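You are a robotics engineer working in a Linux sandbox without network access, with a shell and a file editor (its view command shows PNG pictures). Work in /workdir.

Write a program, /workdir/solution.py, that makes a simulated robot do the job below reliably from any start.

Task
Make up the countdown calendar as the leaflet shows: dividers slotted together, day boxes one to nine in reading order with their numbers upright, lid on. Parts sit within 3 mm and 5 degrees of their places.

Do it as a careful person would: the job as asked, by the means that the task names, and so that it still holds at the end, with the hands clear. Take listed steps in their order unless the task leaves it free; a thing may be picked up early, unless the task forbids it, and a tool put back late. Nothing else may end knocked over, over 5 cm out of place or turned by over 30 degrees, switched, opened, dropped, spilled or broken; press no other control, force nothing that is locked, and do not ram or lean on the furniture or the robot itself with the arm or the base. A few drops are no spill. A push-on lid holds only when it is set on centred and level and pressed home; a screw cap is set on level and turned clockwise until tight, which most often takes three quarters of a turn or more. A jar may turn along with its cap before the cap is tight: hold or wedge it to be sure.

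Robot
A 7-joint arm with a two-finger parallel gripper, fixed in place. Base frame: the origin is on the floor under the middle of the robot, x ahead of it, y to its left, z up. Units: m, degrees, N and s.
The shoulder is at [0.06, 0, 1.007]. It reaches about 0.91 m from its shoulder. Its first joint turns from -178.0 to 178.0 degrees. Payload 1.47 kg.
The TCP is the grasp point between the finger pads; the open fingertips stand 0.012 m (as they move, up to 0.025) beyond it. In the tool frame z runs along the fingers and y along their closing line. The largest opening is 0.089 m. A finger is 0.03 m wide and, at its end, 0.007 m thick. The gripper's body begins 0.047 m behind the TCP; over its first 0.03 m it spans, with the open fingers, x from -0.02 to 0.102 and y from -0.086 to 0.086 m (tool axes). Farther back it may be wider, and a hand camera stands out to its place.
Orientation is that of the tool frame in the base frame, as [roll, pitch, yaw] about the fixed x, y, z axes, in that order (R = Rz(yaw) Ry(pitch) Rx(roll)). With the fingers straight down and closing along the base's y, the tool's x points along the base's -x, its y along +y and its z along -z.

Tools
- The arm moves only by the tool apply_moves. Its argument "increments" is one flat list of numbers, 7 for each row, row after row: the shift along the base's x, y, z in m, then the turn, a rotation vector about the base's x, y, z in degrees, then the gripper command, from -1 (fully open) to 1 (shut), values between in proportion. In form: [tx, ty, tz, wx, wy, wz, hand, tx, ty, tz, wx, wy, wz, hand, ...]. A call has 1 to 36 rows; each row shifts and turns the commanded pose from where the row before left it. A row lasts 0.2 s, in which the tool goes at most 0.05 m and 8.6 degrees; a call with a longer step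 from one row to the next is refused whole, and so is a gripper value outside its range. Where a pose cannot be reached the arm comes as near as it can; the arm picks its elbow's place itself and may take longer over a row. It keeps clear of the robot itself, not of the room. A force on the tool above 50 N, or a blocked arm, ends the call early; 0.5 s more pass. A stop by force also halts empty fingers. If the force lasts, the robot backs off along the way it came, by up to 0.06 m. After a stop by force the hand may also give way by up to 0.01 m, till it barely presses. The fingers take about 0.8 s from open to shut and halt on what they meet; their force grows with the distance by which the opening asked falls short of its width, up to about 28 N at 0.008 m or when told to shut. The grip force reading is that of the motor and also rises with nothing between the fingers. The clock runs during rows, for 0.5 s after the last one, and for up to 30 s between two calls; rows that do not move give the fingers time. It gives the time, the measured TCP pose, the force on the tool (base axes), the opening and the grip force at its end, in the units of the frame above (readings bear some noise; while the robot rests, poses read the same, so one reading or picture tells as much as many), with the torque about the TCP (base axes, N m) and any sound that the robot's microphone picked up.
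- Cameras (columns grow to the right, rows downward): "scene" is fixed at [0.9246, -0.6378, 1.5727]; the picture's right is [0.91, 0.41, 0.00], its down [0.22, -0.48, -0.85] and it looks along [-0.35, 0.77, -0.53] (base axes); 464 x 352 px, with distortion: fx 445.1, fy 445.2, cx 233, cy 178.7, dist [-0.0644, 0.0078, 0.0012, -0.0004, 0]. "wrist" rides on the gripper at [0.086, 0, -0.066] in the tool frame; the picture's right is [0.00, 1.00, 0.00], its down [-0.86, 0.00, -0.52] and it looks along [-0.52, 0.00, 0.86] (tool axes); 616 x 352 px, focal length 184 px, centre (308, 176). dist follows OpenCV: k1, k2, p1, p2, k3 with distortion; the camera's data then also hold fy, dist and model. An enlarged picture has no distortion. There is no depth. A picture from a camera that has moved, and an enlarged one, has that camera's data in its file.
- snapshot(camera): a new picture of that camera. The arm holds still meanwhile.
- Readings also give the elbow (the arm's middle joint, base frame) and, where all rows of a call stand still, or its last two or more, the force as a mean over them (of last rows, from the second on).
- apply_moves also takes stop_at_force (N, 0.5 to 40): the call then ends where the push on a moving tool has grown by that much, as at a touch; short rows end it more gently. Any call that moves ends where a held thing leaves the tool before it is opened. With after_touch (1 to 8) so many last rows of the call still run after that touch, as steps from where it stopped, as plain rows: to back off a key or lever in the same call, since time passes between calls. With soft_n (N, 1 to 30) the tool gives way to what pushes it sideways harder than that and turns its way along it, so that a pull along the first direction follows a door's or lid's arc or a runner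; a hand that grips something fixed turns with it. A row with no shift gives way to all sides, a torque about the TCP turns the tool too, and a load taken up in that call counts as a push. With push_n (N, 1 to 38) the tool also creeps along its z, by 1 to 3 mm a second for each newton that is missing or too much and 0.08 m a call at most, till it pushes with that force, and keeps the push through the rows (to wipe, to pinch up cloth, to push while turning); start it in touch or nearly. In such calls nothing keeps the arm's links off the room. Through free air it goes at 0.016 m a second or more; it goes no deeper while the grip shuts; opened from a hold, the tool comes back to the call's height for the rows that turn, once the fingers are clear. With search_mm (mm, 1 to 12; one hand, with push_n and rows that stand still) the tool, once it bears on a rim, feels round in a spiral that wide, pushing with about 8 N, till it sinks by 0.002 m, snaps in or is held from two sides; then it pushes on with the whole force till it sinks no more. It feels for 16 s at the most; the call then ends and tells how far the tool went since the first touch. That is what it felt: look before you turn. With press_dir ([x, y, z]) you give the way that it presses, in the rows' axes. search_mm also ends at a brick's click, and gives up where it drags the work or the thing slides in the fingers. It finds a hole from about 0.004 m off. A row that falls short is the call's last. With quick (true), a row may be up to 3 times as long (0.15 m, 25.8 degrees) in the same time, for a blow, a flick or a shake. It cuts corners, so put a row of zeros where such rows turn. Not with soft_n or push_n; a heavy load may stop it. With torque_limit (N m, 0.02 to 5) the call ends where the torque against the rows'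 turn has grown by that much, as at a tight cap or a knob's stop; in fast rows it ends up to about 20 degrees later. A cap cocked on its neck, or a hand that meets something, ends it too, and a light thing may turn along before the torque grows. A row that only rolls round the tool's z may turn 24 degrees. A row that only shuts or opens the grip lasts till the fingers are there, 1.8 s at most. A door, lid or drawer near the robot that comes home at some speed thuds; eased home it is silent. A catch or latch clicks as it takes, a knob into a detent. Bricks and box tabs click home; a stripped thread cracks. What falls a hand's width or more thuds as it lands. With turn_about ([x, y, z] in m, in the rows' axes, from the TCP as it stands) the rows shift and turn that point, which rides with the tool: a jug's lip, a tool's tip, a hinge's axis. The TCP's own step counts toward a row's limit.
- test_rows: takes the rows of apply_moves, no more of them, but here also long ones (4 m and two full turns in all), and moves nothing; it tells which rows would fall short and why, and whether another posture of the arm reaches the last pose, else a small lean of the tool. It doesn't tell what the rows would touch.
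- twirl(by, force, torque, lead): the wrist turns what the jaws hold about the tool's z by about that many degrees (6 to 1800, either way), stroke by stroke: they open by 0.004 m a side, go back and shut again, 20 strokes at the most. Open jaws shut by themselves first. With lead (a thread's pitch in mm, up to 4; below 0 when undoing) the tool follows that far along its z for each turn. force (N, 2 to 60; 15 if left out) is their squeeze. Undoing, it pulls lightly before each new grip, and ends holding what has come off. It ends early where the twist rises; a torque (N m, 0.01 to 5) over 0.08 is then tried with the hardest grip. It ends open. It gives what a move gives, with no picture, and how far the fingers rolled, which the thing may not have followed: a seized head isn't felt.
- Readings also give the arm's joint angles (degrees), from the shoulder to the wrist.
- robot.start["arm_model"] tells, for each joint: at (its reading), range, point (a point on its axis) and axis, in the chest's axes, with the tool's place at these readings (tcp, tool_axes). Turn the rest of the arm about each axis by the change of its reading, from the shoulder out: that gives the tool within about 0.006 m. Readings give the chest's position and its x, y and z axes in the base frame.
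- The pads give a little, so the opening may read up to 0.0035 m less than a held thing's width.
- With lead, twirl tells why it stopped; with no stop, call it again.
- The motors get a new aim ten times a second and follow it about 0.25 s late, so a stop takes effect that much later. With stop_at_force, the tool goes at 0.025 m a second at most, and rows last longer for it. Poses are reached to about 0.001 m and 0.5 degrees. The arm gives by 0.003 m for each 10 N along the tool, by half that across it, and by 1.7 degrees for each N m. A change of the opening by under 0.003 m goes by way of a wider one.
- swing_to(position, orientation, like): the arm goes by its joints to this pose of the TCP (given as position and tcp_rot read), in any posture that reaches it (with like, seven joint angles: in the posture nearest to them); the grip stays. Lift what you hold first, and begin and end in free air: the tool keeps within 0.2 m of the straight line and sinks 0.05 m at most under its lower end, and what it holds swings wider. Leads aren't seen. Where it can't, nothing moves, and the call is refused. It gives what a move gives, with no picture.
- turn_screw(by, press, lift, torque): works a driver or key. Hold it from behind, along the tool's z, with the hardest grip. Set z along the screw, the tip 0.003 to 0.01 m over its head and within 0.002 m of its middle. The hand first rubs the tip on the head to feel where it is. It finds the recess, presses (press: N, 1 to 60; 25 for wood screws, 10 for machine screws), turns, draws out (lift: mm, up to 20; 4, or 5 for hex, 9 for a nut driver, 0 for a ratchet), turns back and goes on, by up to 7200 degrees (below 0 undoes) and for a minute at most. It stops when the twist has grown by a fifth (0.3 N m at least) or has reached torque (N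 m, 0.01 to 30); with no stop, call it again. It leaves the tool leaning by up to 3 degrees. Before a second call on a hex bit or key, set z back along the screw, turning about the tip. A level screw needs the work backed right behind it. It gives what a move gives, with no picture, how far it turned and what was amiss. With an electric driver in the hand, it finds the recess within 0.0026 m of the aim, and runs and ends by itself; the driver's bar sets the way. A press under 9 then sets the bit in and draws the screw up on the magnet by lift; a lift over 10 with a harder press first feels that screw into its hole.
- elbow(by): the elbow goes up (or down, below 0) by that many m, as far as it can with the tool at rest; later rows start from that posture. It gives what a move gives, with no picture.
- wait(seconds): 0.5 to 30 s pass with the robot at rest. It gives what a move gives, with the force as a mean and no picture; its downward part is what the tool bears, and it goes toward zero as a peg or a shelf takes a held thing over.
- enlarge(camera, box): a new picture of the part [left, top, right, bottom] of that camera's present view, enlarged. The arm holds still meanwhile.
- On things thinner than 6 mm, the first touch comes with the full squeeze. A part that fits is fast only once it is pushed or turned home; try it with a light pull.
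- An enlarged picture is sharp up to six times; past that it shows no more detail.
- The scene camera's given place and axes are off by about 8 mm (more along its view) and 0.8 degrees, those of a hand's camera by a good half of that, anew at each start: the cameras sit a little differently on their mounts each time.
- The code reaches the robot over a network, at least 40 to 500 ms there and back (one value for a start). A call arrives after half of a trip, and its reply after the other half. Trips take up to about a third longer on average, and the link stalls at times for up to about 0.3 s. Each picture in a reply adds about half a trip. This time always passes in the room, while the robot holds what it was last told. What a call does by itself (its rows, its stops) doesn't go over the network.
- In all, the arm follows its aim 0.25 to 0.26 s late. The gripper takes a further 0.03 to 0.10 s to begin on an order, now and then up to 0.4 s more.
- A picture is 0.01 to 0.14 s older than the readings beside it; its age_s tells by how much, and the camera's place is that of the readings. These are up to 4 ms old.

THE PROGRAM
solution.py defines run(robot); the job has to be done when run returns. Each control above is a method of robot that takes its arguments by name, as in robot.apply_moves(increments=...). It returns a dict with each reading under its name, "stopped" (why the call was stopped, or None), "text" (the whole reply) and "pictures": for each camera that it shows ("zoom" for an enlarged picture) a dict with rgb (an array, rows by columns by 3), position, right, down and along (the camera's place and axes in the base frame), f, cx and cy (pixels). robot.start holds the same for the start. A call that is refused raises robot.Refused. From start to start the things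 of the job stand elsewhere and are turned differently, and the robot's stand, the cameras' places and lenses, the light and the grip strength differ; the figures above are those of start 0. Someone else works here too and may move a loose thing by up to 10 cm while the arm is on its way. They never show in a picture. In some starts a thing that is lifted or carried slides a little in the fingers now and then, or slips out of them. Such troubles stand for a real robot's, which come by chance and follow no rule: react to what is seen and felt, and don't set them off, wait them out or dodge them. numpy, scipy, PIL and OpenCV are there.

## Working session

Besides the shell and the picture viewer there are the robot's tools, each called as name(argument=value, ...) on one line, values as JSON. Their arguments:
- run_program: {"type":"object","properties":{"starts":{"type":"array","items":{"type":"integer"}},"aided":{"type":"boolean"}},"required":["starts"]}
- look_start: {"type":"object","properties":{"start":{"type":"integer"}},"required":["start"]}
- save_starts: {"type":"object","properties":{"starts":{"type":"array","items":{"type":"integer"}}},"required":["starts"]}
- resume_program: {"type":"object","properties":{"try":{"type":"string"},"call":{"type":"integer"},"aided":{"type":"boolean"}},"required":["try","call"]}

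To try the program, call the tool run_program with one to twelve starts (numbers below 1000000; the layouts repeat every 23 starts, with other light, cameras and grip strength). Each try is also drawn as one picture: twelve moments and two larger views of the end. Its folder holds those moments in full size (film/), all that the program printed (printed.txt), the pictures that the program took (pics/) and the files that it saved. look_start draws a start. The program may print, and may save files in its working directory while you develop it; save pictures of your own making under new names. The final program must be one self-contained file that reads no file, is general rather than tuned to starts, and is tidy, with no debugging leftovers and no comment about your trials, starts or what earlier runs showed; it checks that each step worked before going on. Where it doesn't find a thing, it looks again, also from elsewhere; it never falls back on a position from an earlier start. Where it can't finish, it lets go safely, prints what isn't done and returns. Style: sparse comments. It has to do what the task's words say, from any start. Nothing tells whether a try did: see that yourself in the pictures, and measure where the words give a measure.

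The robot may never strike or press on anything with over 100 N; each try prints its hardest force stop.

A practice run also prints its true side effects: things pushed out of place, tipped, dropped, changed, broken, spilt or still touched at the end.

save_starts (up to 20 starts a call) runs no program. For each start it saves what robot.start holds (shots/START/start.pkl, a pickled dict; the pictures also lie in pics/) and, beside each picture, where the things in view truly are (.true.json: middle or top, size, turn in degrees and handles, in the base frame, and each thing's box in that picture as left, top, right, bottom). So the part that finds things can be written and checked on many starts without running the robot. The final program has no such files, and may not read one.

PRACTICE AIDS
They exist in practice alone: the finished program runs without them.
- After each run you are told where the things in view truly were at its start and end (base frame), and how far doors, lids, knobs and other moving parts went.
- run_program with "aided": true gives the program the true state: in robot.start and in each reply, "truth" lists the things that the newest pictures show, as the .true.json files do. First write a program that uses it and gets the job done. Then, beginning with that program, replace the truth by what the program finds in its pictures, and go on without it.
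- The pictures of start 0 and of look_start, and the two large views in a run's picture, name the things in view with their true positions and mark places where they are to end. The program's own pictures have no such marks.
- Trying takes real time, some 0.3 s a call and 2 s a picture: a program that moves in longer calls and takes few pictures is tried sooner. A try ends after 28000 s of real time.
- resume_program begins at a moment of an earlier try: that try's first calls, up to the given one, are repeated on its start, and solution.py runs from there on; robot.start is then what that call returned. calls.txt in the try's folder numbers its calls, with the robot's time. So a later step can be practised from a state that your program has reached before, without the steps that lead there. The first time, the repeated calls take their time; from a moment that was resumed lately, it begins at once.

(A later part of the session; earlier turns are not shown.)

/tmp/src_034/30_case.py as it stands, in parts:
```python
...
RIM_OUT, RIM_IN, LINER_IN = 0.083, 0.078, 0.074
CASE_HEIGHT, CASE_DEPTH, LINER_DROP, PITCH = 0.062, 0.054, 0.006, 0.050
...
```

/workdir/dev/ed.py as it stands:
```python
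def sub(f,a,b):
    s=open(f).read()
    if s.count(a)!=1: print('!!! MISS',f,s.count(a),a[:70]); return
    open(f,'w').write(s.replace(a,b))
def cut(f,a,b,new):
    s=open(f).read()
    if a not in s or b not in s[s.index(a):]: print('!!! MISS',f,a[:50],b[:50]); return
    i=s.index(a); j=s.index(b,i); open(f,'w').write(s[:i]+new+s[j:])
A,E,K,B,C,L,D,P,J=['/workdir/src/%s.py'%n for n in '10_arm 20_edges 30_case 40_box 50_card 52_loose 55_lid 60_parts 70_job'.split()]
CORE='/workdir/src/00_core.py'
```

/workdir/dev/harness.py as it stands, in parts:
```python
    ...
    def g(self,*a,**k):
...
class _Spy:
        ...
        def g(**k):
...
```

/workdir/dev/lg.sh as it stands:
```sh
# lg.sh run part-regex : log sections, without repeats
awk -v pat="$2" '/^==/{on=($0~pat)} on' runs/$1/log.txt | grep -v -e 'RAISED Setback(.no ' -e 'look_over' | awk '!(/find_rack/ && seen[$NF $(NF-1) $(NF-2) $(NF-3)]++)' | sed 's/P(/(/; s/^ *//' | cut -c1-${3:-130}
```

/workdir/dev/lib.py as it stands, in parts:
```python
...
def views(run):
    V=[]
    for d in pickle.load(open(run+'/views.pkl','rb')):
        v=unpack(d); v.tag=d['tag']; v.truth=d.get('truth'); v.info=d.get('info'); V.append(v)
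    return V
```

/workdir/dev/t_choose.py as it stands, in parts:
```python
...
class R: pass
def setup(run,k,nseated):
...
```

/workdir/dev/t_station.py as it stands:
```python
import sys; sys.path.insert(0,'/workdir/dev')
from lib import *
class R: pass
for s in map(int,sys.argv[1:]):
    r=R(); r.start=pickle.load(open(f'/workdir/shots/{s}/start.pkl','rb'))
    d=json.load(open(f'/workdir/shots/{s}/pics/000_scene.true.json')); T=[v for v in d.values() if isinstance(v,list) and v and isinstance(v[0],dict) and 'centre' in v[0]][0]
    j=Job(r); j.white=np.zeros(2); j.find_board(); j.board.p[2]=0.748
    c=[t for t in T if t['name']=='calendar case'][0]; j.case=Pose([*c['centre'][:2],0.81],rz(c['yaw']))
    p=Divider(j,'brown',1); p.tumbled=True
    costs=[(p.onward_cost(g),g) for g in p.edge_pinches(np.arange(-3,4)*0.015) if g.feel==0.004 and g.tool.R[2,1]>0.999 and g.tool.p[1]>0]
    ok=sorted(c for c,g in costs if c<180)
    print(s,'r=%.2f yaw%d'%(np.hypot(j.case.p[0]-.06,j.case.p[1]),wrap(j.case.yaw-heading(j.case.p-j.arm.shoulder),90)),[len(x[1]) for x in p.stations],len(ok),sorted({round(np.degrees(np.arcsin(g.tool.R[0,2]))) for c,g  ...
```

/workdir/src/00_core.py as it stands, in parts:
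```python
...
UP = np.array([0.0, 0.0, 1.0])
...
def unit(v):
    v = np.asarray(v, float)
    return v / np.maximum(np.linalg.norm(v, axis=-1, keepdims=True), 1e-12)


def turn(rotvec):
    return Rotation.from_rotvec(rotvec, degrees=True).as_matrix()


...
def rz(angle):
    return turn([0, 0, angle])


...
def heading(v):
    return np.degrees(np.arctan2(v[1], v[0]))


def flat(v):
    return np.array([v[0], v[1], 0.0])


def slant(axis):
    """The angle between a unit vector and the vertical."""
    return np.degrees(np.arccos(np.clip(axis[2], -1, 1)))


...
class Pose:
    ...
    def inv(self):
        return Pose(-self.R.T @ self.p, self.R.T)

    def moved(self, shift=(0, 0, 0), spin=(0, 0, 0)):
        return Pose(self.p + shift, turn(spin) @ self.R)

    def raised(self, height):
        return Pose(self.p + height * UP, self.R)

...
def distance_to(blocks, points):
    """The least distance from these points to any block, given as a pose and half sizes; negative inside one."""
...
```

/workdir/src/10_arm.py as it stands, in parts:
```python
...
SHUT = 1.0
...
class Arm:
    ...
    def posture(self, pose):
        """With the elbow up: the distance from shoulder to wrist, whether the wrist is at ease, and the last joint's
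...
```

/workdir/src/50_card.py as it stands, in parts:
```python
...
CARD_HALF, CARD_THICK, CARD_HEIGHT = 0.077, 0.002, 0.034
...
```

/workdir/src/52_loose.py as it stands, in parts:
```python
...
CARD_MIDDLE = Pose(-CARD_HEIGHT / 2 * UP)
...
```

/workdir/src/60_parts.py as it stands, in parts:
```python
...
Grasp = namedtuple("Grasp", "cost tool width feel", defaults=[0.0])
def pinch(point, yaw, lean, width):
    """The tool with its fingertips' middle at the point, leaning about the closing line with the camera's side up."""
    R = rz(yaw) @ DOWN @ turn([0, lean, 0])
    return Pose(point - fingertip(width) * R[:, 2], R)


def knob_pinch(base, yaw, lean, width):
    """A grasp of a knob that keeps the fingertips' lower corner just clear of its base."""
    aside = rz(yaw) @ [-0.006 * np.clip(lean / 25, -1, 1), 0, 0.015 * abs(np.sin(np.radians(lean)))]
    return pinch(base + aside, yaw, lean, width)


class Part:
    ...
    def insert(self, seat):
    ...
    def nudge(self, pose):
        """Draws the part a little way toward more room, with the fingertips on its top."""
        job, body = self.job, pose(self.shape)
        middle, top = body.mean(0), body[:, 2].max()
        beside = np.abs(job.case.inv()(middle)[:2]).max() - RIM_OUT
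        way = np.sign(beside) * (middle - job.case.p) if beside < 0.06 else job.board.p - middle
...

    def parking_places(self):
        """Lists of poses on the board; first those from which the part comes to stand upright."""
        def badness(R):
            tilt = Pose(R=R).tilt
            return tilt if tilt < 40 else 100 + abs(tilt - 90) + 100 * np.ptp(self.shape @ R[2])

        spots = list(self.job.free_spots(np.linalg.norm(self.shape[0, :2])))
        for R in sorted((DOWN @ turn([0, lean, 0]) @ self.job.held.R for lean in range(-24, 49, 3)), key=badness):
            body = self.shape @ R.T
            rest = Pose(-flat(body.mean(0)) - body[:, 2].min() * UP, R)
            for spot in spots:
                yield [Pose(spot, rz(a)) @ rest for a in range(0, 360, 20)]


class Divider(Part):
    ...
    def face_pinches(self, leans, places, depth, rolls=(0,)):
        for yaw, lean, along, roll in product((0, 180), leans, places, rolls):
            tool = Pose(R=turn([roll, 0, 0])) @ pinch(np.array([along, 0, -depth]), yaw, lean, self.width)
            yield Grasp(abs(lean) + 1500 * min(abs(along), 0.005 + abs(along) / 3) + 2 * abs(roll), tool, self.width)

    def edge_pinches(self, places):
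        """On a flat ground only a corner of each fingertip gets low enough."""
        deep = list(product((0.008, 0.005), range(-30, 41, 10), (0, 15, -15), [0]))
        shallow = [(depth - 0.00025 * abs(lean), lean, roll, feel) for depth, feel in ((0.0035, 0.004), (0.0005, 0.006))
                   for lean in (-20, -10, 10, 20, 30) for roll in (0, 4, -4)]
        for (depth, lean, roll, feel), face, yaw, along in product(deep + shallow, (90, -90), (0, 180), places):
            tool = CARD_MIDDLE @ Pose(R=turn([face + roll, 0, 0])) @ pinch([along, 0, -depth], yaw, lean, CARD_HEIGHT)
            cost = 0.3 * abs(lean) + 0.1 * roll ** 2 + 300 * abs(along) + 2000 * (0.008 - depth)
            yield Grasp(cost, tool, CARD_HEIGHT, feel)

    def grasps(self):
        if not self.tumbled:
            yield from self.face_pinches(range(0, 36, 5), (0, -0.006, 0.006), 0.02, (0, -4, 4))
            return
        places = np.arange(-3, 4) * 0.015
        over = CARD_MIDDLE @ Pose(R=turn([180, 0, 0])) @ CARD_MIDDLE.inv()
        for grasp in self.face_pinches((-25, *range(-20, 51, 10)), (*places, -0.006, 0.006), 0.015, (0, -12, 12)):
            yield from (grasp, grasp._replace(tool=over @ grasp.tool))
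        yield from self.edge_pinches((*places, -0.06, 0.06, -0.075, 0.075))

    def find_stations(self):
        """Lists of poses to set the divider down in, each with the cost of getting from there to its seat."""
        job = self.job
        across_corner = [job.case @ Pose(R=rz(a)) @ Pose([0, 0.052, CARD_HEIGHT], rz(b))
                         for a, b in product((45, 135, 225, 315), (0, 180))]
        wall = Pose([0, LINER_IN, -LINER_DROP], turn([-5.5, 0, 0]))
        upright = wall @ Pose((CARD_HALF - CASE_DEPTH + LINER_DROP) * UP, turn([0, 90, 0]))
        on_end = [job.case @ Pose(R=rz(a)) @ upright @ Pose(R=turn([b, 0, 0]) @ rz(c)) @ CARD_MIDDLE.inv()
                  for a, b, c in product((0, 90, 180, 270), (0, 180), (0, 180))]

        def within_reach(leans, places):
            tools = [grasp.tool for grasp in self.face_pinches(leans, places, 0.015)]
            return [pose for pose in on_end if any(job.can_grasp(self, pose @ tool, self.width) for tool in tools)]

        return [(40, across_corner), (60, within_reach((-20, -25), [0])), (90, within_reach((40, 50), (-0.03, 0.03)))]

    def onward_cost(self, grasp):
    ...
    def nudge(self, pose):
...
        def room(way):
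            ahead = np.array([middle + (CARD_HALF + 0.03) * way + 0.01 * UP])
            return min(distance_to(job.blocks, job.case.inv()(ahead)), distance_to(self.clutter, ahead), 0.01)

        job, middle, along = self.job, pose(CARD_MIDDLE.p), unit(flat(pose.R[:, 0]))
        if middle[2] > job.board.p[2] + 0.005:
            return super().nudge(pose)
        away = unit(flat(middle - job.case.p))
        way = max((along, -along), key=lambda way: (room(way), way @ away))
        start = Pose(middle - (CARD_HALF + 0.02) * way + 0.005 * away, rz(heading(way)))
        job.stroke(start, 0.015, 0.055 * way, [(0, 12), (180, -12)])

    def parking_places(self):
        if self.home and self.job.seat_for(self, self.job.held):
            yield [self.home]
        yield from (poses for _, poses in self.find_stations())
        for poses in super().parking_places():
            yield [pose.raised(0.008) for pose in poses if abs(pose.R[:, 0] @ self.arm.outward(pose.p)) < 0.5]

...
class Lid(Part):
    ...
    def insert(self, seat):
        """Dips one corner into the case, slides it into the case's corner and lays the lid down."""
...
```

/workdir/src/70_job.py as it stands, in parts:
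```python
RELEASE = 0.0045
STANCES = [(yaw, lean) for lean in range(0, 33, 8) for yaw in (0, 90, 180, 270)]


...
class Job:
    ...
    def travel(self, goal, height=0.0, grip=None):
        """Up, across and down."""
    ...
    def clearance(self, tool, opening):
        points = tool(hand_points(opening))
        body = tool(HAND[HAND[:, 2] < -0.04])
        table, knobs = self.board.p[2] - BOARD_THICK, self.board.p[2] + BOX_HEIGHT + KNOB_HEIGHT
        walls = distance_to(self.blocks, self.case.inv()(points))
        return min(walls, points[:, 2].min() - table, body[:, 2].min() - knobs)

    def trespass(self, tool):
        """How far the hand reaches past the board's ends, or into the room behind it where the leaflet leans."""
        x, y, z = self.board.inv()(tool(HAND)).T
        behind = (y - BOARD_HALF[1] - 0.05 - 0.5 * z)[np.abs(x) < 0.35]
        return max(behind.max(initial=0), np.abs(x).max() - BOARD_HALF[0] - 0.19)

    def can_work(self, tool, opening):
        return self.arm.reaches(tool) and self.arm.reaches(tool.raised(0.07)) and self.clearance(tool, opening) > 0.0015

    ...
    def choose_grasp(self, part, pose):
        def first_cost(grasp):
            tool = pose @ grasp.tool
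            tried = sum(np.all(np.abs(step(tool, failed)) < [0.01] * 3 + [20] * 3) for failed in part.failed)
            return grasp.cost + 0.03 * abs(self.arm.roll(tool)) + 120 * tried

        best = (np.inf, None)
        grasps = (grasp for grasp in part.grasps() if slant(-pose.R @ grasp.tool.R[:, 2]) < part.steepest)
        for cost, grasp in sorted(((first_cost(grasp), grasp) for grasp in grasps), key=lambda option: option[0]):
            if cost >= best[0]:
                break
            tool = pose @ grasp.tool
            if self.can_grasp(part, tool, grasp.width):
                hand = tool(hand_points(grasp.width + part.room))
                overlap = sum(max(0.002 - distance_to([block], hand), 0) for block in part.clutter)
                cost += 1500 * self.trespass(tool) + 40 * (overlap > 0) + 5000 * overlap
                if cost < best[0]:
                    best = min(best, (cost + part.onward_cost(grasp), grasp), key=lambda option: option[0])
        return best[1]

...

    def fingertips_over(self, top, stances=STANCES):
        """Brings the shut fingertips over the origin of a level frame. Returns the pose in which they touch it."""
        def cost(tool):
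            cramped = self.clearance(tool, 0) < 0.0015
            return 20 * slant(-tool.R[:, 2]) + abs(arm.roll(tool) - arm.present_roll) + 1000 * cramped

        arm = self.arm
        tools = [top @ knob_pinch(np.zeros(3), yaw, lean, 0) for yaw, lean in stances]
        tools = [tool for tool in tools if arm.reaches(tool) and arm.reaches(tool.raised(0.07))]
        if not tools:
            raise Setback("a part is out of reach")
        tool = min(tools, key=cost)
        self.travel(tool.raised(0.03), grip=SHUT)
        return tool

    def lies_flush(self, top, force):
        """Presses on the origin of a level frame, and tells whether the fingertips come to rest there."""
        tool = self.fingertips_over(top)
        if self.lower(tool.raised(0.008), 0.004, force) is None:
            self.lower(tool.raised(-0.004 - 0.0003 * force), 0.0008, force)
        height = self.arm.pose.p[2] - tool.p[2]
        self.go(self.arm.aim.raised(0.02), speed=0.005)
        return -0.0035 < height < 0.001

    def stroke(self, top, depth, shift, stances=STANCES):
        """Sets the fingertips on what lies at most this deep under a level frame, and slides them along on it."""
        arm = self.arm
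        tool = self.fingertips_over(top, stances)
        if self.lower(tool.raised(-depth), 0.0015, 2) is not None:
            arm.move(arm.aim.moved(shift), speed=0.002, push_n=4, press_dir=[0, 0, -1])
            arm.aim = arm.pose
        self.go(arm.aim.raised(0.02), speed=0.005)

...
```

run_program(starts=[78,86,87,90,91,92], aided=true)

```text
start 78: the program ran to its end; ended at 748 s after 385 calls; force stops 0; side effects: none; picture: runs/049_start78/film.png
truly, at the start (base frame, m): calendar case middle [0.397, 0.355, 0.779], turned -45.0 degrees; divider middle [0.263, 0.525, 0.771], turned -45.0 degrees; divider middle [0.32, 0.582, 0.771], turned -45.0 degrees; divider middle [0.235, 0.497, 0.771], turned -45.0 degrees; divider middle [0.292, 0.554, 0.771], turned -45.0 degrees; day box middle [0.314, 0.254, 0.77], turned -102.0 degrees; day box middle [0.138, 0.449, 0.77], turned -75.0 degrees; day box middle [0.609, 0.329, 0.77], turned -177.0 degrees; day box middle [0.215, 0.665, 0.77], turned -133.0 degrees; day box middle [0.548, -0.035, 0.77], turned -10.0 degrees; day box middle [0.356, 0.129, 0.769], turned -151.0 degrees; day box middle [0.163, 0.612, 0.77], turned 148.0 degrees; day box middle [0.589, 0.039, 0.77], turned -61.0 degrees; day box middle [0.026, 0.569, 0.767], turned -92.0 degrees; calendar lid middle [0.729, 0.205, 0.76], turned 57.0 degrees; card stand middle [0.278, 0.54, 0.758], turned -45.0 degrees
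truly, at the end (base frame, m): calendar case middle [0.37, 0.299, 0.779], turned -29.0 degrees; divider middle [0.382, 0.321, 0.773], turned -29.0 degrees; divider middle [0.279, 0.375, 0.749], turned -133.0 degrees; divider middle [0.234, 0.497, 0.771], turned -45.0 degrees; divider middle [0.291, 0.553, 0.771], turned -45.0 degrees; day box middle [0.294, 0.221, 0.77], turned -119.0 degrees; day box middle [0.138, 0.449, 0.77], turned -75.0 degrees; day box middle [0.609, 0.329, 0.77], turned -177.0 degrees; day box middle [0.215, 0.665, 0.77], turned -133.0 degrees; day box middle [0.548, -0.035, 0.77], turned -10.0 degrees; day box middle [0.356, 0.129, 0.769], turned -151.0 degrees; day box middle [0.163, 0.612, 0.77], turned 148.0 degrees; day box middle [0.589, 0.039, 0.77], turned -61.0 degrees; day box middle [0.026, 0.569, 0.767], turned -92.0 degrees; calendar lid middle [0.729, 0.205, 0.76], turned 57.0 degrees; card stand middle [0.277, 0.539, 0.758], turned -45.0 degrees
a brown divider slipped out of the fingers
a brown divider slipped out of the fingers
the fingers met something on their way to a brown divider
a brown divider has to be grasped anew
a brown divider has to be grasped anew
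=> flat True
a brown divider slipped out of the fingers
the fingers could not get round a brown divider
a part is out of reach
a part is out of reach
a part is out of reach
a part is out of reach
a part is out of reach
a part is out of reach
a part is out of reach
a part is out of reach
=> wall False
Not done: a brown divider, a grey divider.

start 86: the program ran to its end; ended at 1125 s after 474 calls; force stops 0; side effects: none; picture: runs/049_start86/film.png
truly, at the start (base frame, m): calendar case middle [0.534, 0.209, 0.779], turned -45.0 degrees; divider middle [0.4, 0.378, 0.771], turned -45.0 degrees; divider middle [0.456, 0.435, 0.771], turned -45.0 degrees; divider middle [0.371, 0.35, 0.771], turned -45.0 degrees; divider middle [0.428, 0.407, 0.771], turned -45.0 degrees; day box middle [0.389, 0.089, 0.769], turned -97.0 degrees; day box middle [0.364, 0.518, 0.77], turned 178.0 degrees; day box middle [0.733, 0.197, 0.77], turned 33.0 degrees; day box middle [0.571, 0.391, 0.768], turned -117.0 degrees; day box middle [0.686, -0.184, 0.77], turned 66.0 degrees; day box middle [0.679, 0.274, 0.769], turned 34.0 degrees; day box middle [0.212, 0.407, 0.77], turned -92.0 degrees; day box middle [0.465, 0.044, 0.77], turned -36.0 degrees; day box middle [0.247, 0.508, 0.767], turned -91.0 degrees; calendar lid middle [0.798, 0.038, 0.76], turned 149.0 degrees; project board middle [0.52, 0.194, 0.744], turned -45.0 degrees
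truly, at the end (base frame, m): calendar case middle [0.521, 0.179, 0.779], turned -35.0 degrees; divider middle [0.536, 0.199, 0.773], turned -35.0 degrees; divider middle [0.448, 0.284, 0.749], turned -128.0 degrees; divider middle [0.373, 0.351, 0.771], turned -45.0 degrees; divider middle [0.427, 0.409, 0.771], turned -45.0 degrees; day box middle [0.389, 0.089, 0.769], turned -97.0 degrees; day box middle [0.364, 0.518, 0.77], turned 178.0 degrees; day box middle [0.733, 0.197, 0.77], turned 33.0 degrees; day box middle [0.589, 0.408, 0.762], turned -130.0 degrees; day box middle [0.686, -0.184, 0.77], turned 66.0 degrees; day box middle [0.679, 0.274, 0.769], turned 34.0 degrees; day box middle [0.212, 0.407, 0.77], turned -92.0 degrees; day box middle [0.465, 0.044, 0.77], turned -36.0 degrees; day box middle [0.247, 0.508, 0.767], turned -91.0 degrees; calendar lid middle [0.798, 0.038, 0.76], turned 149.0 degrees; card stand middle [0.415, 0.394, 0.758], turned -45.0 degrees
a brown divider slipped out of the fingers
the fingers met something on their way to a brown divider
a brown divider has to be grasped anew
a brown divider slipped out of the fingers
a brown divider has to be grasped anew
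=> flat True
a brown divider slipped out of the fingers
the fingers could not get round a brown divider
the fingers could not get round a brown divider
the fingers could not get round a brown divider
the fingers could not get round a brown divider
the fingers could not get round a brown divider
the fingers could not get round a brown divider
the fingers could not get round a brown divider
the grasp of a brown divider failed
a move was stopped: stopped in row 5: the force on the tool changed by as much as was asked; the commanded pose now lies on the row's line, as far along as the tool got
=> wall False
Not done: a brown divider, a grey divider.

start 87: the program ran to its end; ended at 754 s after 402 calls; force stops 0; side effects: none; picture: runs/049_start87/film.png
truly, at the start (base frame, m): calendar case middle [0.353, 0.567, 0.779], turned -39.0 degrees; divider middle [0.186, 0.663, 0.771], turned -44.0 degrees; divider middle [0.242, 0.72, 0.771], turned -44.0 degrees; divider middle [0.158, 0.634, 0.771], turned -44.0 degrees; divider middle [0.214, 0.691, 0.771], turned -44.0 degrees; day box middle [0.481, 0.42, 0.77], turned 176.0 degrees; day box middle [-0.011, 0.592, 0.77], turned -176.0 degrees; day box middle [0.415, 0.367, 0.77], turned -176.0 degrees; day box middle [0.03, 0.511, 0.768], turned -59.0 degrees; day box middle [0.294, 0.356, 0.77], turned 48.0 degrees; day box middle [0.167, 0.407, 0.77], turned -70.0 degrees; day box middle [0.001, 0.701, 0.77], turned 41.0 degrees; day box middle [0.506, 0.137, 0.77], turned 93.0 degrees; day box middle [0.116, 0.471, 0.77], turned 18.0 degrees; calendar lid middle [0.633, 0.309, 0.76], turned -83.0 degrees; project board middle [0.309, 0.48, 0.744], turned -44.0 degrees
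truly, at the end (base frame, m): calendar case middle [0.354, 0.567, 0.779], turned -39.0 degrees; divider middle [0.369, 0.586, 0.773], turned 141.0 degrees; divider middle [0.338, 0.547, 0.773], turned -39.0 degrees; divider middle [0.335, 0.582, 0.773], turned -129.0 degrees; divider middle [0.215, 0.692, 0.771], turned -45.0 degrees; day box middle [0.481, 0.42, 0.77], turned 176.0 degrees; day box middle [-0.011, 0.592, 0.77], turned -176.0 degrees; day box middle [0.415, 0.367, 0.77], turned -176.0 degrees; day box middle [0.03, 0.511, 0.768], turned -59.0 degrees; day box middle [0.294, 0.356, 0.77], turned 48.0 degrees; day box middle [0.167, 0.407, 0.77], turned -70.0 degrees; day box middle [0.001, 0.701, 0.77], turned 41.0 degrees; day box middle [0.506, 0.137, 0.77], turned 93.0 degrees; day box middle [0.116, 0.471, 0.77], turned 18.0 degrees; calendar lid middle [0.633, 0.309, 0.76], turned -83.0 degrees; project board middle [0.309, 0.48, 0.744], turned -44.0 degrees
a brown divider slipped out of the fingers
a brown divider has to be grasped anew
=> flat True
a move was stopped: stopped in row 12: the force on the tool changed by as much as was asked; the commanded pose now lies on the row's line, as far along as the tool got
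=> wall True
a grey divider slipped out of the fingers
the fingers met something on their way to a grey divider
the fingers met something on their way to a grey divider
the fingers met something on their way to a grey divider
the fingers could not get round a grey divider
a grey divider has to be grasped anew
a grey divider has to be grasped anew
=> flat True
The calendar is made up.

start 90: the program ran to its end; ended at 830 s after 344 calls; force stops 0; side effects: none; picture: runs/049_start90/film.png
truly, at the start (base frame, m): calendar case middle [0.564, 0.115, 0.779], turned 7.0 degrees; divider middle [0.55, 0.335, 0.771], turned -90.0 degrees; divider middle [0.63, 0.335, 0.771], turned -90.0 degrees; divider middle [0.51, 0.335, 0.771], turned -90.0 degrees; divider middle [0.59, 0.335, 0.771], turned -90.0 degrees; day box middle [0.478, -0.026, 0.77], turned 87.0 degrees; day box middle [0.488, 0.527, 0.768], turned -55.0 degrees; day box middle [0.375, 0.133, 0.77], turned -140.0 degrees; day box middle [0.596, 0.528, 0.768], turned 29.0 degrees; day box middle [0.362, -0.255, 0.77], turned -29.0 degrees; day box middle [0.452, -0.124, 0.77], turned -51.0 degrees; day box middle [0.452, 0.269, 0.77], turned 88.0 degrees; day box middle [0.351, 0.036, 0.77], turned -53.0 degrees; day box middle [0.383, 0.495, 0.77], turned 15.0 degrees; calendar lid middle [0.6, -0.193, 0.76], turned 158.0 degrees; project board middle [0.505, 0.12, 0.744], turned -90.0 degrees
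truly, at the end (base frame, m): calendar case middle [0.567, 0.11, 0.779], turned 7.0 degrees; divider middle [0.565, 0.134, 0.773], turned 7.0 degrees; divider middle [0.556, 0.217, 0.749], turned -173.0 degrees; divider middle [0.51, 0.335, 0.771], turned -90.0 degrees; divider middle [0.59, 0.335, 0.771], turned -90.0 degrees; day box middle [0.478, -0.026, 0.77], turned 87.0 degrees; day box middle [0.488, 0.527, 0.768], turned -55.0 degrees; day box middle [0.375, 0.133, 0.77], turned -140.0 degrees; day box middle [0.596, 0.528, 0.768], turned 29.0 degrees; day box middle [0.362, -0.255, 0.77], turned -29.0 degrees; day box middle [0.452, -0.124, 0.77], turned -51.0 degrees; day box middle [0.452, 0.269, 0.77], turned 88.0 degrees; day box middle [0.351, 0.036, 0.77], turned -53.0 degrees; day box middle [0.383, 0.495, 0.77], turned 15.0 degrees; calendar lid middle [0.6, -0.193, 0.76], turned 158.0 degrees; project board middle [0.505, 0.12, 0.744], turned -90.0 degrees
a brown divider slipped out of the fingers
a brown divider has to be grasped anew
=> flat True
a brown divider slipped out of the fingers
the fingers could not get round a brown divider
the fingers could not get round a brown divider
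the fingers could not get round a brown divider
the fingers could not get round a brown divider
the fingers could not get round a brown divider
the fingers could not get round a brown divider
the fingers could not get round a brown divider
the fingers could not get round a brown divider
the fingers could not get round a brown divider
=> wall False
Not done: a brown divider, a grey divider.

start 91: the program ran to its end; ended at 774 s after 371 calls; force stops 0; side effects: none; picture: runs/049_start91/film.png
truly, at the start (base frame, m): calendar case middle [0.439, 0.402, 0.779], turned -44.0 degrees; divider middle [0.302, 0.569, 0.771], turned -44.0 degrees; divider middle [0.357, 0.627, 0.771], turned -44.0 degrees; divider middle [0.274, 0.54, 0.771], turned -44.0 degrees; divider middle [0.33, 0.598, 0.771], turned -44.0 degrees; day box middle [0.319, 0.336, 0.77], turned -11.0 degrees; day box middle [0.264, 0.729, 0.77], turned 82.0 degrees; day box middle [0.507, 0.161, 0.77], turned 119.0 degrees; day box middle [0.176, 0.391, 0.769], turned 157.0 degrees; day box middle [0.361, 0.208, 0.768], turned 160.0 degrees; day box middle [0.468, 0.554, 0.77], turned -124.0 degrees; day box middle [0.141, 0.691, 0.766], turned 141.0 degrees; day box middle [0.594, 0.073, 0.77], turned 122.0 degrees; day box middle [0.199, 0.657, 0.77], turned 137.0 degrees; calendar lid middle [0.759, 0.217, 0.76], turned -170.0 degrees; card stand middle [0.316, 0.583, 0.758], turned -44.0 degrees
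truly, at the end (base frame, m): calendar case middle [0.439, 0.402, 0.779], turned -44.0 degrees; divider middle [0.468, 0.41, 0.802], turned -45.0 degrees; divider middle [0.357, 0.626, 0.771], turned -44.0 degrees; divider middle [0.274, 0.54, 0.771], turned -44.0 degrees; divider middle [0.329, 0.598, 0.771], turned -44.0 degrees; day box middle [0.319, 0.336, 0.77], turned -11.0 degrees; day box middle [0.507, 0.161, 0.77], turned 119.0 degrees; day box middle [0.176, 0.391, 0.769], turned 157.0 degrees; day box middle [0.361, 0.208, 0.768], turned 160.0 degrees; day box middle [0.468, 0.554, 0.77], turned -124.0 degrees; day box middle [0.141, 0.691, 0.766], turned 141.0 degrees; day box middle [0.594, 0.073, 0.77], turned 122.0 degrees; calendar lid middle [0.759, 0.217, 0.76], turned -170.0 degrees; project board middle [0.425, 0.387, 0.744], turned -44.0 degrees; card stand middle [0.316, 0.583, 0.758], turned -44.0 degrees; leaflet middle [0.625, 0.663, 0.873], turned -47.0 degrees
a brown divider slipped out of the fingers
the grasp of a brown divider failed
a brown divider has to be grasped anew
the grasp of a brown divider failed
the grasp of a brown divider failed
a brown divider has to be grasped anew
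the grasp of a brown divider failed
a brown divider slipped out of the fingers
a brown divider has to be grasped anew
a brown divider does not sit right
=> flat False
Not done: a brown divider, a brown divider, a grey divider.

start 92: the program ran to its end; ended at 636 s after 327 calls; force stops 0; side effects: none; picture: runs/049_start92/film.png
truly, at the start (base frame, m): calendar case middle [0.428, 0.456, 0.779], turned -45.0 degrees; divider middle [0.293, 0.626, 0.771], turned -45.0 degrees; divider middle [0.35, 0.682, 0.771], turned -45.0 degrees; divider middle [0.265, 0.598, 0.771], turned -45.0 degrees; divider middle [0.322, 0.654, 0.771], turned -45.0 degrees; day box middle [0.463, 0.156, 0.769], turned 33.0 degrees; day box middle [0.067, 0.663, 0.768], turned 44.0 degrees; day box middle [0.518, 0.561, 0.77], turned 169.0 degrees; day box middle [0.149, 0.586, 0.77], turned 54.0 degrees; day box middle [0.587, 0.12, 0.77], turned 59.0 degrees; day box middle [0.35, 0.267, 0.769], turned -87.0 degrees; day box middle [0.158, 0.687, 0.77], turned 135.0 degrees; day box middle [0.581, 0.428, 0.77], turned 120.0 degrees; day box middle [0.233, 0.763, 0.77], turned 132.0 degrees; calendar lid middle [0.742, 0.294, 0.76], turned 80.0 degrees
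truly, at the end (base frame, m): calendar case middle [0.428, 0.456, 0.779], turned -45.0 degrees; divider middle [0.556, 0.295, 0.749], turned -80.0 degrees; divider middle [0.35, 0.682, 0.771], turned -45.0 degrees; divider middle [0.265, 0.597, 0.771], turned -45.0 degrees; divider middle [0.322, 0.654, 0.771], turned -45.0 degrees; day box middle [0.463, 0.156, 0.769], turned 33.0 degrees; day box middle [0.067, 0.663, 0.768], turned 44.0 degrees; day box middle [0.518, 0.561, 0.77], turned 169.0 degrees; day box middle [0.149, 0.586, 0.77], turned 54.0 degrees; day box middle [0.587, 0.12, 0.77], turned 59.0 degrees; day box middle [0.35, 0.267, 0.769], turned -87.0 degrees; day box middle [0.158, 0.687, 0.77], turned 135.0 degrees; day box middle [0.581, 0.428, 0.77], turned 120.0 degrees; day box middle [0.233, 0.763, 0.77], turned 132.0 degrees; calendar lid middle [0.742, 0.294, 0.76], turned 80.0 degrees; project board middle [0.414, 0.442, 0.744], turned -45.0 degrees
a brown divider slipped out of the fingers
a brown divider has to be grasped anew
a brown divider has to be grasped anew
a brown divider has to be grasped anew
a brown divider has to be grasped anew
a brown divider has to be grasped anew
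a brown divider has to be grasped anew
a brown divider has to be grasped anew
a brown divider has to be grasped anew
a brown divider has to be grasped anew
=> flat False
Not done: a brown divider, a brown divider, a grey divider.
```

```bash
cd /workdir; cat > dev/lq.sh <<'EOF'
sh dev/lg.sh $1 "${2:-.}" 150 | grep -v -e fell_home -e confirm -e measure -e seated -e get.round -e grasped.anew -e find_rack | sed 's/RAISED Setback//; s/ tumbled//; s/ sup .* V/ V/; s/a brown divider//; s/a grey divider//; s/choose_grasp/cg/; s/ ERR \(\[[^]]*\]\).* V/ \1 V/'
EOF
sh dev/lq.sh 049_start92 | sed -n '7,17p'; echo; sh dev/lq.sh 049_start91 | sed -n '7,52p'; echo;  sh dev/lq.sh 049_start90 | tail -32 | head -12
```

```text
locate (573.1 325.7 749.4 y148.9 t90.0) [0.3 0.2 0.4] V18
cg 17 (-4.1 22.5 -17.0 y10.0 t90.0) 34 slant 10 roll 53
pick (-4.2 25.5 -17.0 y9.6 t90.0) open 33.9
lower bears: part (191.3 -34.3 -60.4 y145.7 t89.9) F [-0.6 -0.2 2.3]
put_aside done (191.2 -34.3 -60.3 y145.7 t89.9) slant 9 j (29.5 33.1 5.8 95.3 -13.8 56.2 -57.5) model -59.8
locate (539.0 296.6 749.8 y99.7 t90.0) [-0.2 0.4 0.8] V22
cg 6 (0.0 18.9 -17.0 y0.0 t90.0) 34 slant 0 roll -69
pick (-0.2 22.9 -17.0 y0.0 t89.9) open 33.9
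lower bears: part (191.3 -34.2 -60.0 y-35.1 t89.9) F [-0.4 -0.5 2.0]
put_aside done (191.3 -34.2 -60.0 y-35.2 t89.9) slant 0 j (17.2 31.7 16.2 100 -10.9 49.7 -61.9) model -69.1
locate (538.8 297.0 749.0 y100.2 t90.0) [-0.4 -0.0 -0.0] V26

locate (540.3 252.7 749.2 y101.7 t90.0) [-0.0 0.2 0.2] V18
cg 42.6 (64.1 25.4 -18.8 y-9.3 t86.1) 34 slant 11 roll 85
pick ('the grasp of  failed') 
locate (531.4 253.3 749.5 y96.2 t90.0) [0.3 0.1 0.5] V25
cg 6 (0.0 18.9 -17.0 y0.0 t90.0) 34 slant 0 roll -69
pick (-0.1 23.1 -17.0 y0.1 t89.9) open 33.7
lower bears: part (193.6 4.4 -59.9 y-176.3 t89.6) F [1.4 -0.8 2.3]
put_aside done (193.5 4.3 -59.9 y-176.3 t89.7) slant 0 j (50.5 32.1 -27.3 102 18.7 49.9 54.6) model 66.8
locate (582.2 271.0 749.5 y139.9 t90.0) [0.3 -0.0 0.5] V29
cg 38.1 (49.1 25.4 -15.2 y170.7 t86.1) 34 slant 11 roll -94
pick ('the grasp of  failed') 
locate (575.4 263.1 749.3 y143.0 t90.0) [0.2 0.5 0.3] V36
cg 38.1 (49.1 25.4 -15.2 y170.7 t86.1) 34 slant 11 roll -97
pick ('the grasp of  failed') 
locate (569.7 256.7 749.2 y148.7 t90.0) [-0.1 0.1 0.2] V43
cg 17 (-4.1 22.5 -17.0 y10.0 t90.0) 34 slant 10 roll 47
pick (-5.1 25.9 -17.0 y9.9 t90.0) open 34.1
lower bears: part (193.5 4.6 -60.9 y-176.9 t89.7) F [0.1 1.9 2.3]
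put_aside done (193.3 4.2 -60.8 y-177.0 t89.7) slant 9 j (28.3 31.7 -5.7 97.6 13.7 55.4 55.2) model 57.7
locate (580.9 270.6 749.0 y140.1 t90.0) [0.0 0.6 0.0] V47
cg 38.1 (49.1 25.4 -15.2 y170.7 t86.1) 34 slant 11 roll -94
pick ('the grasp of  failed') 
locate (575.9 264.3 749.2 y146.5 t90.0) [-0.5 0.1 0.2] V54
cg 17 (-4.1 22.5 -17.0 y10.0 t90.0) 34 slant 10 roll 50
pick (-5.2 25.8 -17.0 y10.1 t90.0) open 33.9
lower (' slipped out of the fingers') 
XX FAILED 
==  call 258 view 55 t 551
locate (572.7 265.5 749.3 y-40.1 t90.0) [-0.4 0.5 0.3] V61
cg 30.5 (-49.1 -22.5 -17.0 y-10.0 t90.0) 34 slant 10 roll 55
pick (-50.1 -25.9 -16.9 y-10.0 t89.8) open 33.7
lower bears: part (16.8 77.6 23.0 y5.5 t89.9) F [-0.0 0.4 3.4]
put_aside done (16.7 77.8 23.0 y-5.3 t90.0) slant 75 j (55.9 29.7 -10.4 136 -1 -60.2 5.3) model -0.27
locate (504.1 445.5 829.7 y-51.6 t90.0) [-0.0 -0.6 -2.3] V65
cg 20 (-8.7 0.0 9.0 y0.0 t20.0) 2 slant 70 roll -120
pick (-8.3 0.0 9.2 y-0.0 t20.3) open 1.9
lower bears: part (1.5 25.4 16.4 y-0.1 t0.1) F [-0.2 -0.3 2.5]
thread CAUGHT off seat (1.5 0.4 36.4 y-0.1 t0.1)
caught_side [1.0 0.0 0.0]
lower bears: part (-1.1 26.1 0.5 y0.3 t0.3) F [-0.3 0.1 1.6]
thread in off seat (-1.1 1.1 20.5 y0.3 t0.3)
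lies_flush False 28.9
attempt (' does not sit right') 
XX FAILED  too many steps have gone wrong
END calls 371 views 67 cpu 88.2

attempt (' slipped out of the fingers') 
locate (557.3 200.1 749.1 y6.7 t90.0) [-0.8 -0.1 0.1] V33
cg none
stroke (-93.3 106.8 -60.2 y0.0 t0.0) P(-35.0 105.6 -5.0 y179.9 t11.9)
locate (557.5 200.0 749.5 y6.6 t90.0) [-0.6 -0.2 0.5] V40
cg none
stroke (-93.3 108.1 -60.1 y0.0 t0.0) P(-34.9 105.4 -5.4 y180.0 t12.1)
locate (557.6 199.8 749.7 y6.7 t90.0) [-0.4 -0.3 0.7] V47
cg none
stroke (-93.8 108.5 -60.1 y0.1 t0.0) P(-35.7 107.2 -5.9 y-179.8 t12.2)
locate (557.3 199.8 749.3 y6.7 t90.0) [-0.7 -0.3 0.3] V54
cg none
```

```bash
cd /workdir; cat > /tmp/t.py <<'EOF'
import sys; sys.path.insert(0,'/workdir/dev')
from t_choose import *
j,p,pose=setup('049_start92',18,0); st=p.find_stations()
wall = Pose([0, LINER_IN, -LINER_DROP], turn([-5.5, 0, 0]))
upright = wall @ Pose((CARD_HALF - CASE_DEPTH + LINER_DROP) * UP, turn([0, 90, 0]))
d=lambda t,o:'%.2f/%d/%d/c%d/t%d'%(*j.arm.posture(t),1e3*j.clearance(t,o),1e3*j.trespass(t))
for a in (0,90,180,270):
    Q=[j.case @ Pose(R=rz(a)) @ upright @ Pose(R=turn([b, 0, 0]) @ rz(c)) @ CARD_MIDDLE.inv() for b,c in product((0,180),(0,180))]
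    print('wall',a)
    for lean,al in((-20,0),(40,.03),(40,-.03)):
        T=[q@g.tool for q in Q for g in p.face_pinches([lean],[al],0.015)]
        print('  face',lean,sorted({d(t,0.018) for t in T if t.R[2,2]<0 and j.clearance(t,0.018)>-0.001}))
    for lean in (-10,10):
        T=[q@CARD_MIDDLE @ Pose(R=turn([90, 0, 0])) @ pinch([0.045, 0, 0], y, lean, CARD_HEIGHT) for q in Q for y in (0,180)]
        print('  edge',lean,sorted({d(t,0.05) for t in T if t.R[2,2]<0 and j.clearance(t,0.05)>-0.001}))
EOF
python3 /tmp/t.py; sh dev/lq.sh 049_start87 grey| sed -n '7,24p'; sh dev/lq.sh 049_start78 | sed -n '7,17p';  sh dev/lq.sh 049_start86 | sed -n '7,22p'
```

```text
wall 0
  face -20 ['0.63/1/-117/c8/t0', '0.68/1/111/c8/t0']
  face 40 ['0.63/1/70/c33/t0', '0.66/1/-72/c33/t0']
  face 40 ['0.63/1/70/c33/t0', '0.66/1/-72/c33/t0']
  edge -10 ['0.41/1/0/c49/t0', '0.93/1/-170/c39/t116']
  edge 10 ['0.41/1/-179/c4/t0']
wall 90
  face -20 ['0.37/0/160/c8/t0', '0.83/1/-161/c8/t26']
  face 40 ['0.43/0/-46/c33/t0', '0.77/1/15/c33/t0']
  face 40 ['0.43/0/-46/c33/t0', '0.77/1/15/c33/t0']
  edge -10 ['0.54/1/-135/c49/t0', '0.66/1/116/c39/t0']
  edge 10 ['0.54/1/44/c4/t0']
wall 180
  face -20 ['0.49/1/-150/c8/t0', '0.54/1/149/c8/t0']
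  face 40 ['0.45/1/40/c33/t0', '0.50/1/-37/c33/t0']
  face 40 ['0.45/1/40/c33/t0', '0.50/1/-37/c33/t0']
  edge -10 ['0.30/0/0/c39/t0', '0.74/1/-171/c49/t0']
  edge 10 ['0.74/1/8/c4/t0']
wall 270
  face -20 ['0.34/0/5/c8/t0', '0.82/1/174/c8/t22']
  face 40 ['0.43/0/10/c33/t0', '0.75/1/-4/c33/t0']
  face 40 ['0.43/0/10/c33/t0', '0.75/1/-4/c33/t0']
  edge -10 ['0.58/1/133/c49/t0', '0.60/1/-133/c39/t0']
  edge 10 ['0.58/1/-46/c4/t0']
locate (505.1 311.5 751.6 y41.0 t90.0) [-0.2 0.3 -0.4] V35
cg 13.5 (-19.1 18.5 -17.0 y10.0 t90.0) 34 slant 8 roll -5
pick ('the fingers met something on their way to ') 
locate (504.8 311.8 751.8 y41.1 t90.0) [-0.5 0.6 -0.2] V42
cg 18 (-34.1 18.5 -17.0 y10.0 t90.0) 34 slant 8 roll -5
pick ('the fingers met something on their way to ') 
locate (505.2 311.5 751.6 y41.0 t90.0) [-0.1 0.3 -0.4] V49
cg 22.5 (-49.1 18.5 -17.0 y10.0 t90.0) 34 slant 8 roll -5
pick ('the fingers met something on their way to ') 
locate (505.2 311.4 751.5 y41.0 t90.0) [-0.0 0.3 -0.5] V56
cg 27 (-64.1 18.5 -17.0 y10.0 t90.0) 34 slant 8 roll -5
stroke (319.9 -12.4 -57.9 y-101.7 t0.0) P(308.7 -67.7 -12.2 y-101.6 t12.1)
locate (473.1 287.0 749.1 y-142.7 t90.0) [0.5 -0.5 0.1] V63
cg 21.5 (-19.1 22.5 -17.0 y10.0 t90.0) 34 slant 10 roll -4
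pick (-18.7 25.7 -17.0 y9.7 t90.0) open 34.1
lower bears: part (76.9 -17.5 22.7 y-95.5 t90.0) F [-0.1 -0.3 2.1]
put_aside done (76.9 -17.5 22.8 y-95.4 t89.9) slant 86 j (21.8 63.2 14.9 64 62.9 98.2 -126) model -129
locate (401.7 504.4 831.8 y-136.3 t89.9) [0.4 -0.5 -1.2] V67
locate (505.5 160.7 749.4 y-26.8 t90.0) [-0.9 -0.1 0.4] V18
cg 37.5 (26.9 -24.7 -17.0 y30.0 t90.0) 34 slant 30 roll 122
pick (28.2 -27.6 -17.0 y-150.1 t90.0) open 33.9
~~ 67 heard: thud
put_aside (' slipped out of the fingers') 
locate (440.3 223.8 749.1 y-178.2 t90.0) [-0.1 -0.2 0.1] V25
cg 22.5 (-49.1 18.5 -17.0 y10.0 t90.0) 34 slant 10 roll 19
pick ('the fingers met something on their way to ') 
locate (440.6 223.7 748.9 y-178.0 t90.0) [0.2 -0.3 -0.1] V32
cg 17 (-4.1 22.5 -17.0 y10.0 t90.0) 34 slant 10 roll 20
pick (-5.5 26.0 -17.0 y9.8 t90.0) open 34.1
locate (626.4 24.3 749.4 y-71.0 t90.0) [0.3 -0.3 0.4] V18
cg 37.5 (-26.9 -24.7 -17.0 y150.0 t90.0) 34 slant 30 roll 121
pick ('the fingers met something on their way to ') 
locate (625.9 24.3 749.4 y109.1 t90.0) [-0.1 -0.3 0.4] V25
cg 37.5 (-26.9 24.7 -17.0 y-150.0 t90.0) 34 slant 30 roll -135
pick (-29.9 27.3 -17.0 y29.6 t89.9) open 34.1
lower bears: part (17.5 -77.7 22.7 y4.8 t89.8) F [0.0 -0.3 2.2]
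put_aside done (17.4 -77.8 22.8 y4.8 t89.8) slant 55 j (29.2 52.8 0.4 54.6 -15.7 125 -17.8) model -17.9
locate (493.7 140.1 832.8 y-37.3 t89.8) [-0.3 0.1 0.7] V29
cg 20 (-8.7 0.0 9.0 y0.0 t20.0) 2 slant 70 roll -158
pick (-8.4 0.0 9.5 y-0.0 t20.0) open 2
sight (' slipped out of the fingers') 
locate (486.3 186.2 795.2 y76.9 t88.3) [0.9 -0.3 0.7] V36
cg 12 (15.3 -10.3 -17.0 y40.0 t90.0) 34 slant 10 roll -35
pick (15.5 -10.1 -16.9 y39.7 t89.8) open 34
put_aside done (16.9 -75.6 23.9 y-174.5 t90.0) slant 45 j (24.3 38.5 4.6 77.6 -14.4 108 -14.3) model -15.8
```

```bash
cd /workdir; cat > /tmp/e.py <<'EOF'
exec(open('/workdir/dev/ed.py').read())
cut(P,'    def edge_pinches(self, places):','''        if not self.tumbled:
            yield from self.face''','''    def edge_pinches(self, pose, places):
        """On a flat ground only a corner of each fingertip gets low enough, and only if the two are about level."""
        deep = list(product((0.008, 0.005), range(-30, 41, 10), (0, 15, -15), [0]))
        shallow = [(0.0005 - 0.00025 * abs(lean), lean, roll, 0.007)
                   for lean in (-20, -10, 10, 20, 30) for roll in (0, 4, -4)]
        for (depth, lean, roll, feel), face, yaw, along in product(deep + shallow, (90, -90), (0, 180), places):
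            tool = CARD_MIDDLE @ Pose(R=turn([face + roll, 0, 0])) @ pinch([along, 0, -depth], yaw, lean, CARD_HEIGHT)
            cost = 0.3 * abs(lean) + 0.1 * roll ** 2 + 300 * abs(along) + 3000 * (0.008 - depth)
            if feel:
                cost += 600 * (abs(pose.R[2] @ tool.R[:, 1]) - abs(pose.R[2, 2]))
            yield Grasp(cost, tool, CARD_HEIGHT, feel)

    def grasps(self, pose):
''')
sub(P,'self.edge_pinches((*places','self.edge_pinches(pose, (*places')
s=open(P).read().replace('def grasps(self):','def grasps(self, pose):'); open(P,'w').write(s)
sub(J,'part.grasps()','part.grasps(pose)')
sub(P,'''        return [(40, across_corner), (60, within_reach((-20, -25), [0])), (90, within_reach((40, 50), (-0.03, 0.03)))]
''','''        direct, by_a_corner = within_reach((-20, -25), [0]), within_reach((-25, 40, 50), (-0.03, 0.03))
        return [(40, across_corner), (60, direct), (80, by_a_corner)]
''')
cut(P,'''        """One that lies on the board is pushed lengthwise''','    def parking_places(self):\n        if self.home','''        """One that lies on the board is pushed lengthwise by the fingertips' corner, best away from the case."""
        job, middle, along = self.job, pose(self.centre), unit(flat(pose.R[:, 0]))
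        away, options = unit(flat(middle - job.case.p)), []
        for way, (yaw, lean) in product((along, -along), ((0, 12), (0, 6), (180, -12), (180, -5))):
            tool = knob_pinch(middle - (CARD_HALF + 0.02) * way + 0.005 * away, heading(way) + yaw, lean, 0)
            ahead = np.array([middle + (CARD_HALF + 0.03) * way + 0.01 * UP])
            room = min(distance_to(job.blocks, job.case.inv()(ahead)), distance_to(self.clutter, ahead), 0.01)
            if job.can_work(tool, 0) and job.can_work(tool.moved(0.07 * way), 0):
                options.append(((room, way @ away), tool, 0.07 * way))
        if middle[2] > job.board.p[2] + 0.005 or not options:
            return super().nudge(pose)
        _, tool, shift = max(options, key=lambda option: option[0])
        job.stroke(tool, 0.015, shift)

''')
sub(P,'''        job.stroke(Pose(flat(middle) + top * UP, job.case.R), top - middle[2] + 0.005, 0.02 * unit(flat(way)))
''','''        tool = job.fingertips_on(Pose(flat(middle) + top * UP, job.case.R))
        job.stroke(tool, top - middle[2] + 0.005, 0.02 * unit(flat(way)))
''')
sub(J,'''    def stroke(self, top, depth, shift, stances=STANCES):
        """Sets the fingertips on what lies at most this deep under a level frame, and slides them along on it."""
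        arm = self.arm
        tool = self.fingertips_over(top, stances)
''','''    def stroke(self, tool, depth, shift):
        """Sets the shut fingertips on what lies at most this deep under this pose, and slides them along on it."""
        arm = self.arm
        self.travel(tool.raised(0.03), grip=SHUT)
''')
sub(J,'''    def fingertips_over(self, top, stances=STANCES):
        """Brings the shut fingertips over the origin of a level frame. Returns the pose in which they touch it."""
''','''    def fingertips_on(self, top):
        """A pose in which the shut fingertips touch the origin of a level frame."""
''')
sub(J,'for yaw, lean in stances]','for lean in range(0, 33, 8) for yaw in (0, 90, 180, 270)]')
sub(J,'STANCES = [(yaw, lean) for lean in range(0, 33, 8) for yaw in (0, 90, 180, 270)]\n','')
sub(J,'''        tool = min(tools, key=cost)
        self.travel(tool.raised(0.03), grip=SHUT)
        return tool
''','''        return min(tools, key=cost)
''')
sub(J,'''        tool = self.fingertips_over(top)
''','''        tool = self.fingertips_on(top)
        self.travel(tool.raised(0.03), grip=SHUT)
''')
EOF
python3 /tmp/e.py; awk 'length>120' src/*.py; sed -i 's/p.edge_pinches(np/p.edge_pinches(Pose(),np/; s/g.feel==0.004/g.feel/' dev/t_station.py
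(python3 dev/t_station.py $(seq 0 2 22) > /tmp/a.txt & python3 dev/t_station.py $(seq 1 2 22) > /tmp/b.txt; wait); cat /tmp/a.txt /tmp/b.txt | sort -k2 | sed 's/\[-20, -10, 10, 20, 30\]/all/' | tr '\n' ';'
cat > /tmp/t.py <<'EOF'
import sys; sys.path.insert(0,'/workdir/dev')
from t_choose import *
for run,k,n in (('049_start90',33,1),('047_start86',44,0),('046_start83',25,0),('049_start78',-1,1),('049_start86',74,1)):
    V=views('/workdir/runs/'+run); k=max(i for i,v in enumerate(V) if v.tag.endswith('measure') and (i<=k or k<0) and V[i-2].tag==v.tag)
    j,p,pose=setup(run,k,n); j.stroke=lambda t,d,s:print(run,k,np.round(j.case.inv()(pose(p.centre))*1e3),'tool',np.round(j.case.inv()(t.p)*1e3),round(slant(-t.R[:,2])),round(j.arm.roll(t)),np.round(s@j.case.R*1e3))
    p.nudge(pose)
EOF
echo; python3 /tmp/t.py
```

```text
6 r=0.42 yaw0 [8, 4, 12] 17 all;10 r=0.46 yaw-9 [8, 4, 12] 13 all;4 r=0.47 yaw-8 [8, 4, 8] 6 [10, 20, 30];11 r=0.48 yaw-19 [8, 4, 10] 10 [-20, 10, 20, 30];15 r=0.48 yaw-5 [8, 8, 8] 5 [20, 30];9 r=0.49 yaw-1 [8, 8, 8] 5 [20, 30];5 r=0.49 yaw10 [8, 8, 10] 16 [-20, -10, 20, 30];14 r=0.49 yaw12 [8, 10, 10] 16 [-20, -10, 20, 30];19 r=0.51 yaw-1 [8, 8, 8] 9 [-20, -10, 30];3 r=0.51 yaw-18 [8, 8, 8] 6 [10, 20, 30];8 r=0.51 yaw-18 [8, 8, 8] 6 [10, 20, 30];21 r=0.52 yaw-5 [8, 8, 8] 10 [-20, -10, 30];17 r=0.52 yaw21 [8, 8, 8] 15 [-20, -10, 20, 30];13 r=0.53 yaw-1 [8, 8, 8] 7 [-20, -10];7 r=0.53 yaw-6 [8, 6, 6] 7 [-20, -10];16 r=0.54 yaw-25 [8, 8, 8] 10 [-20, 10, 20, 30];2 r=0.54 yaw-6 [8, 6, 6] 7 [-20, -10];22 r=0.55 yaw0 [8, 6, 6] 7 [-20, -10];12 r=0.56 yaw-4 [8, 6, 6] 7 [-20, -10];1 r=0.59 yaw-10 [8, 6, 8] 13 all;0 r=0.59 yaw-6 [8, 4, 4] 0 [];20 r=0.62 yaw-14 [8, 8, 8] 12 all;18 r=0.64 yaw-11 [8, 6, 8] 15 all;
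049_start90 33 [  4. 102. -60.] tool [  4. 102. -33.] 0 -73 [ 1. 20. -0.]
047_start86 44 [-113.   29.  -60.] tool [-134.  -64.  -33.] 5 2 [12. 69. -0.]
046_start83 25 [-100.   27.  -59.] tool [-100.   27.  -32.] 0 -90 [-19.   5.   0.]
049_start78 111 [-116.   21.  -60.] tool [-143.  -72.  -34.] 5 14 [17. 68.  0.]
049_start86 72 [-111.   19.  -60.] tool [-130.  -75.  -33.] 5 -13 [10. 69. -0.]
```

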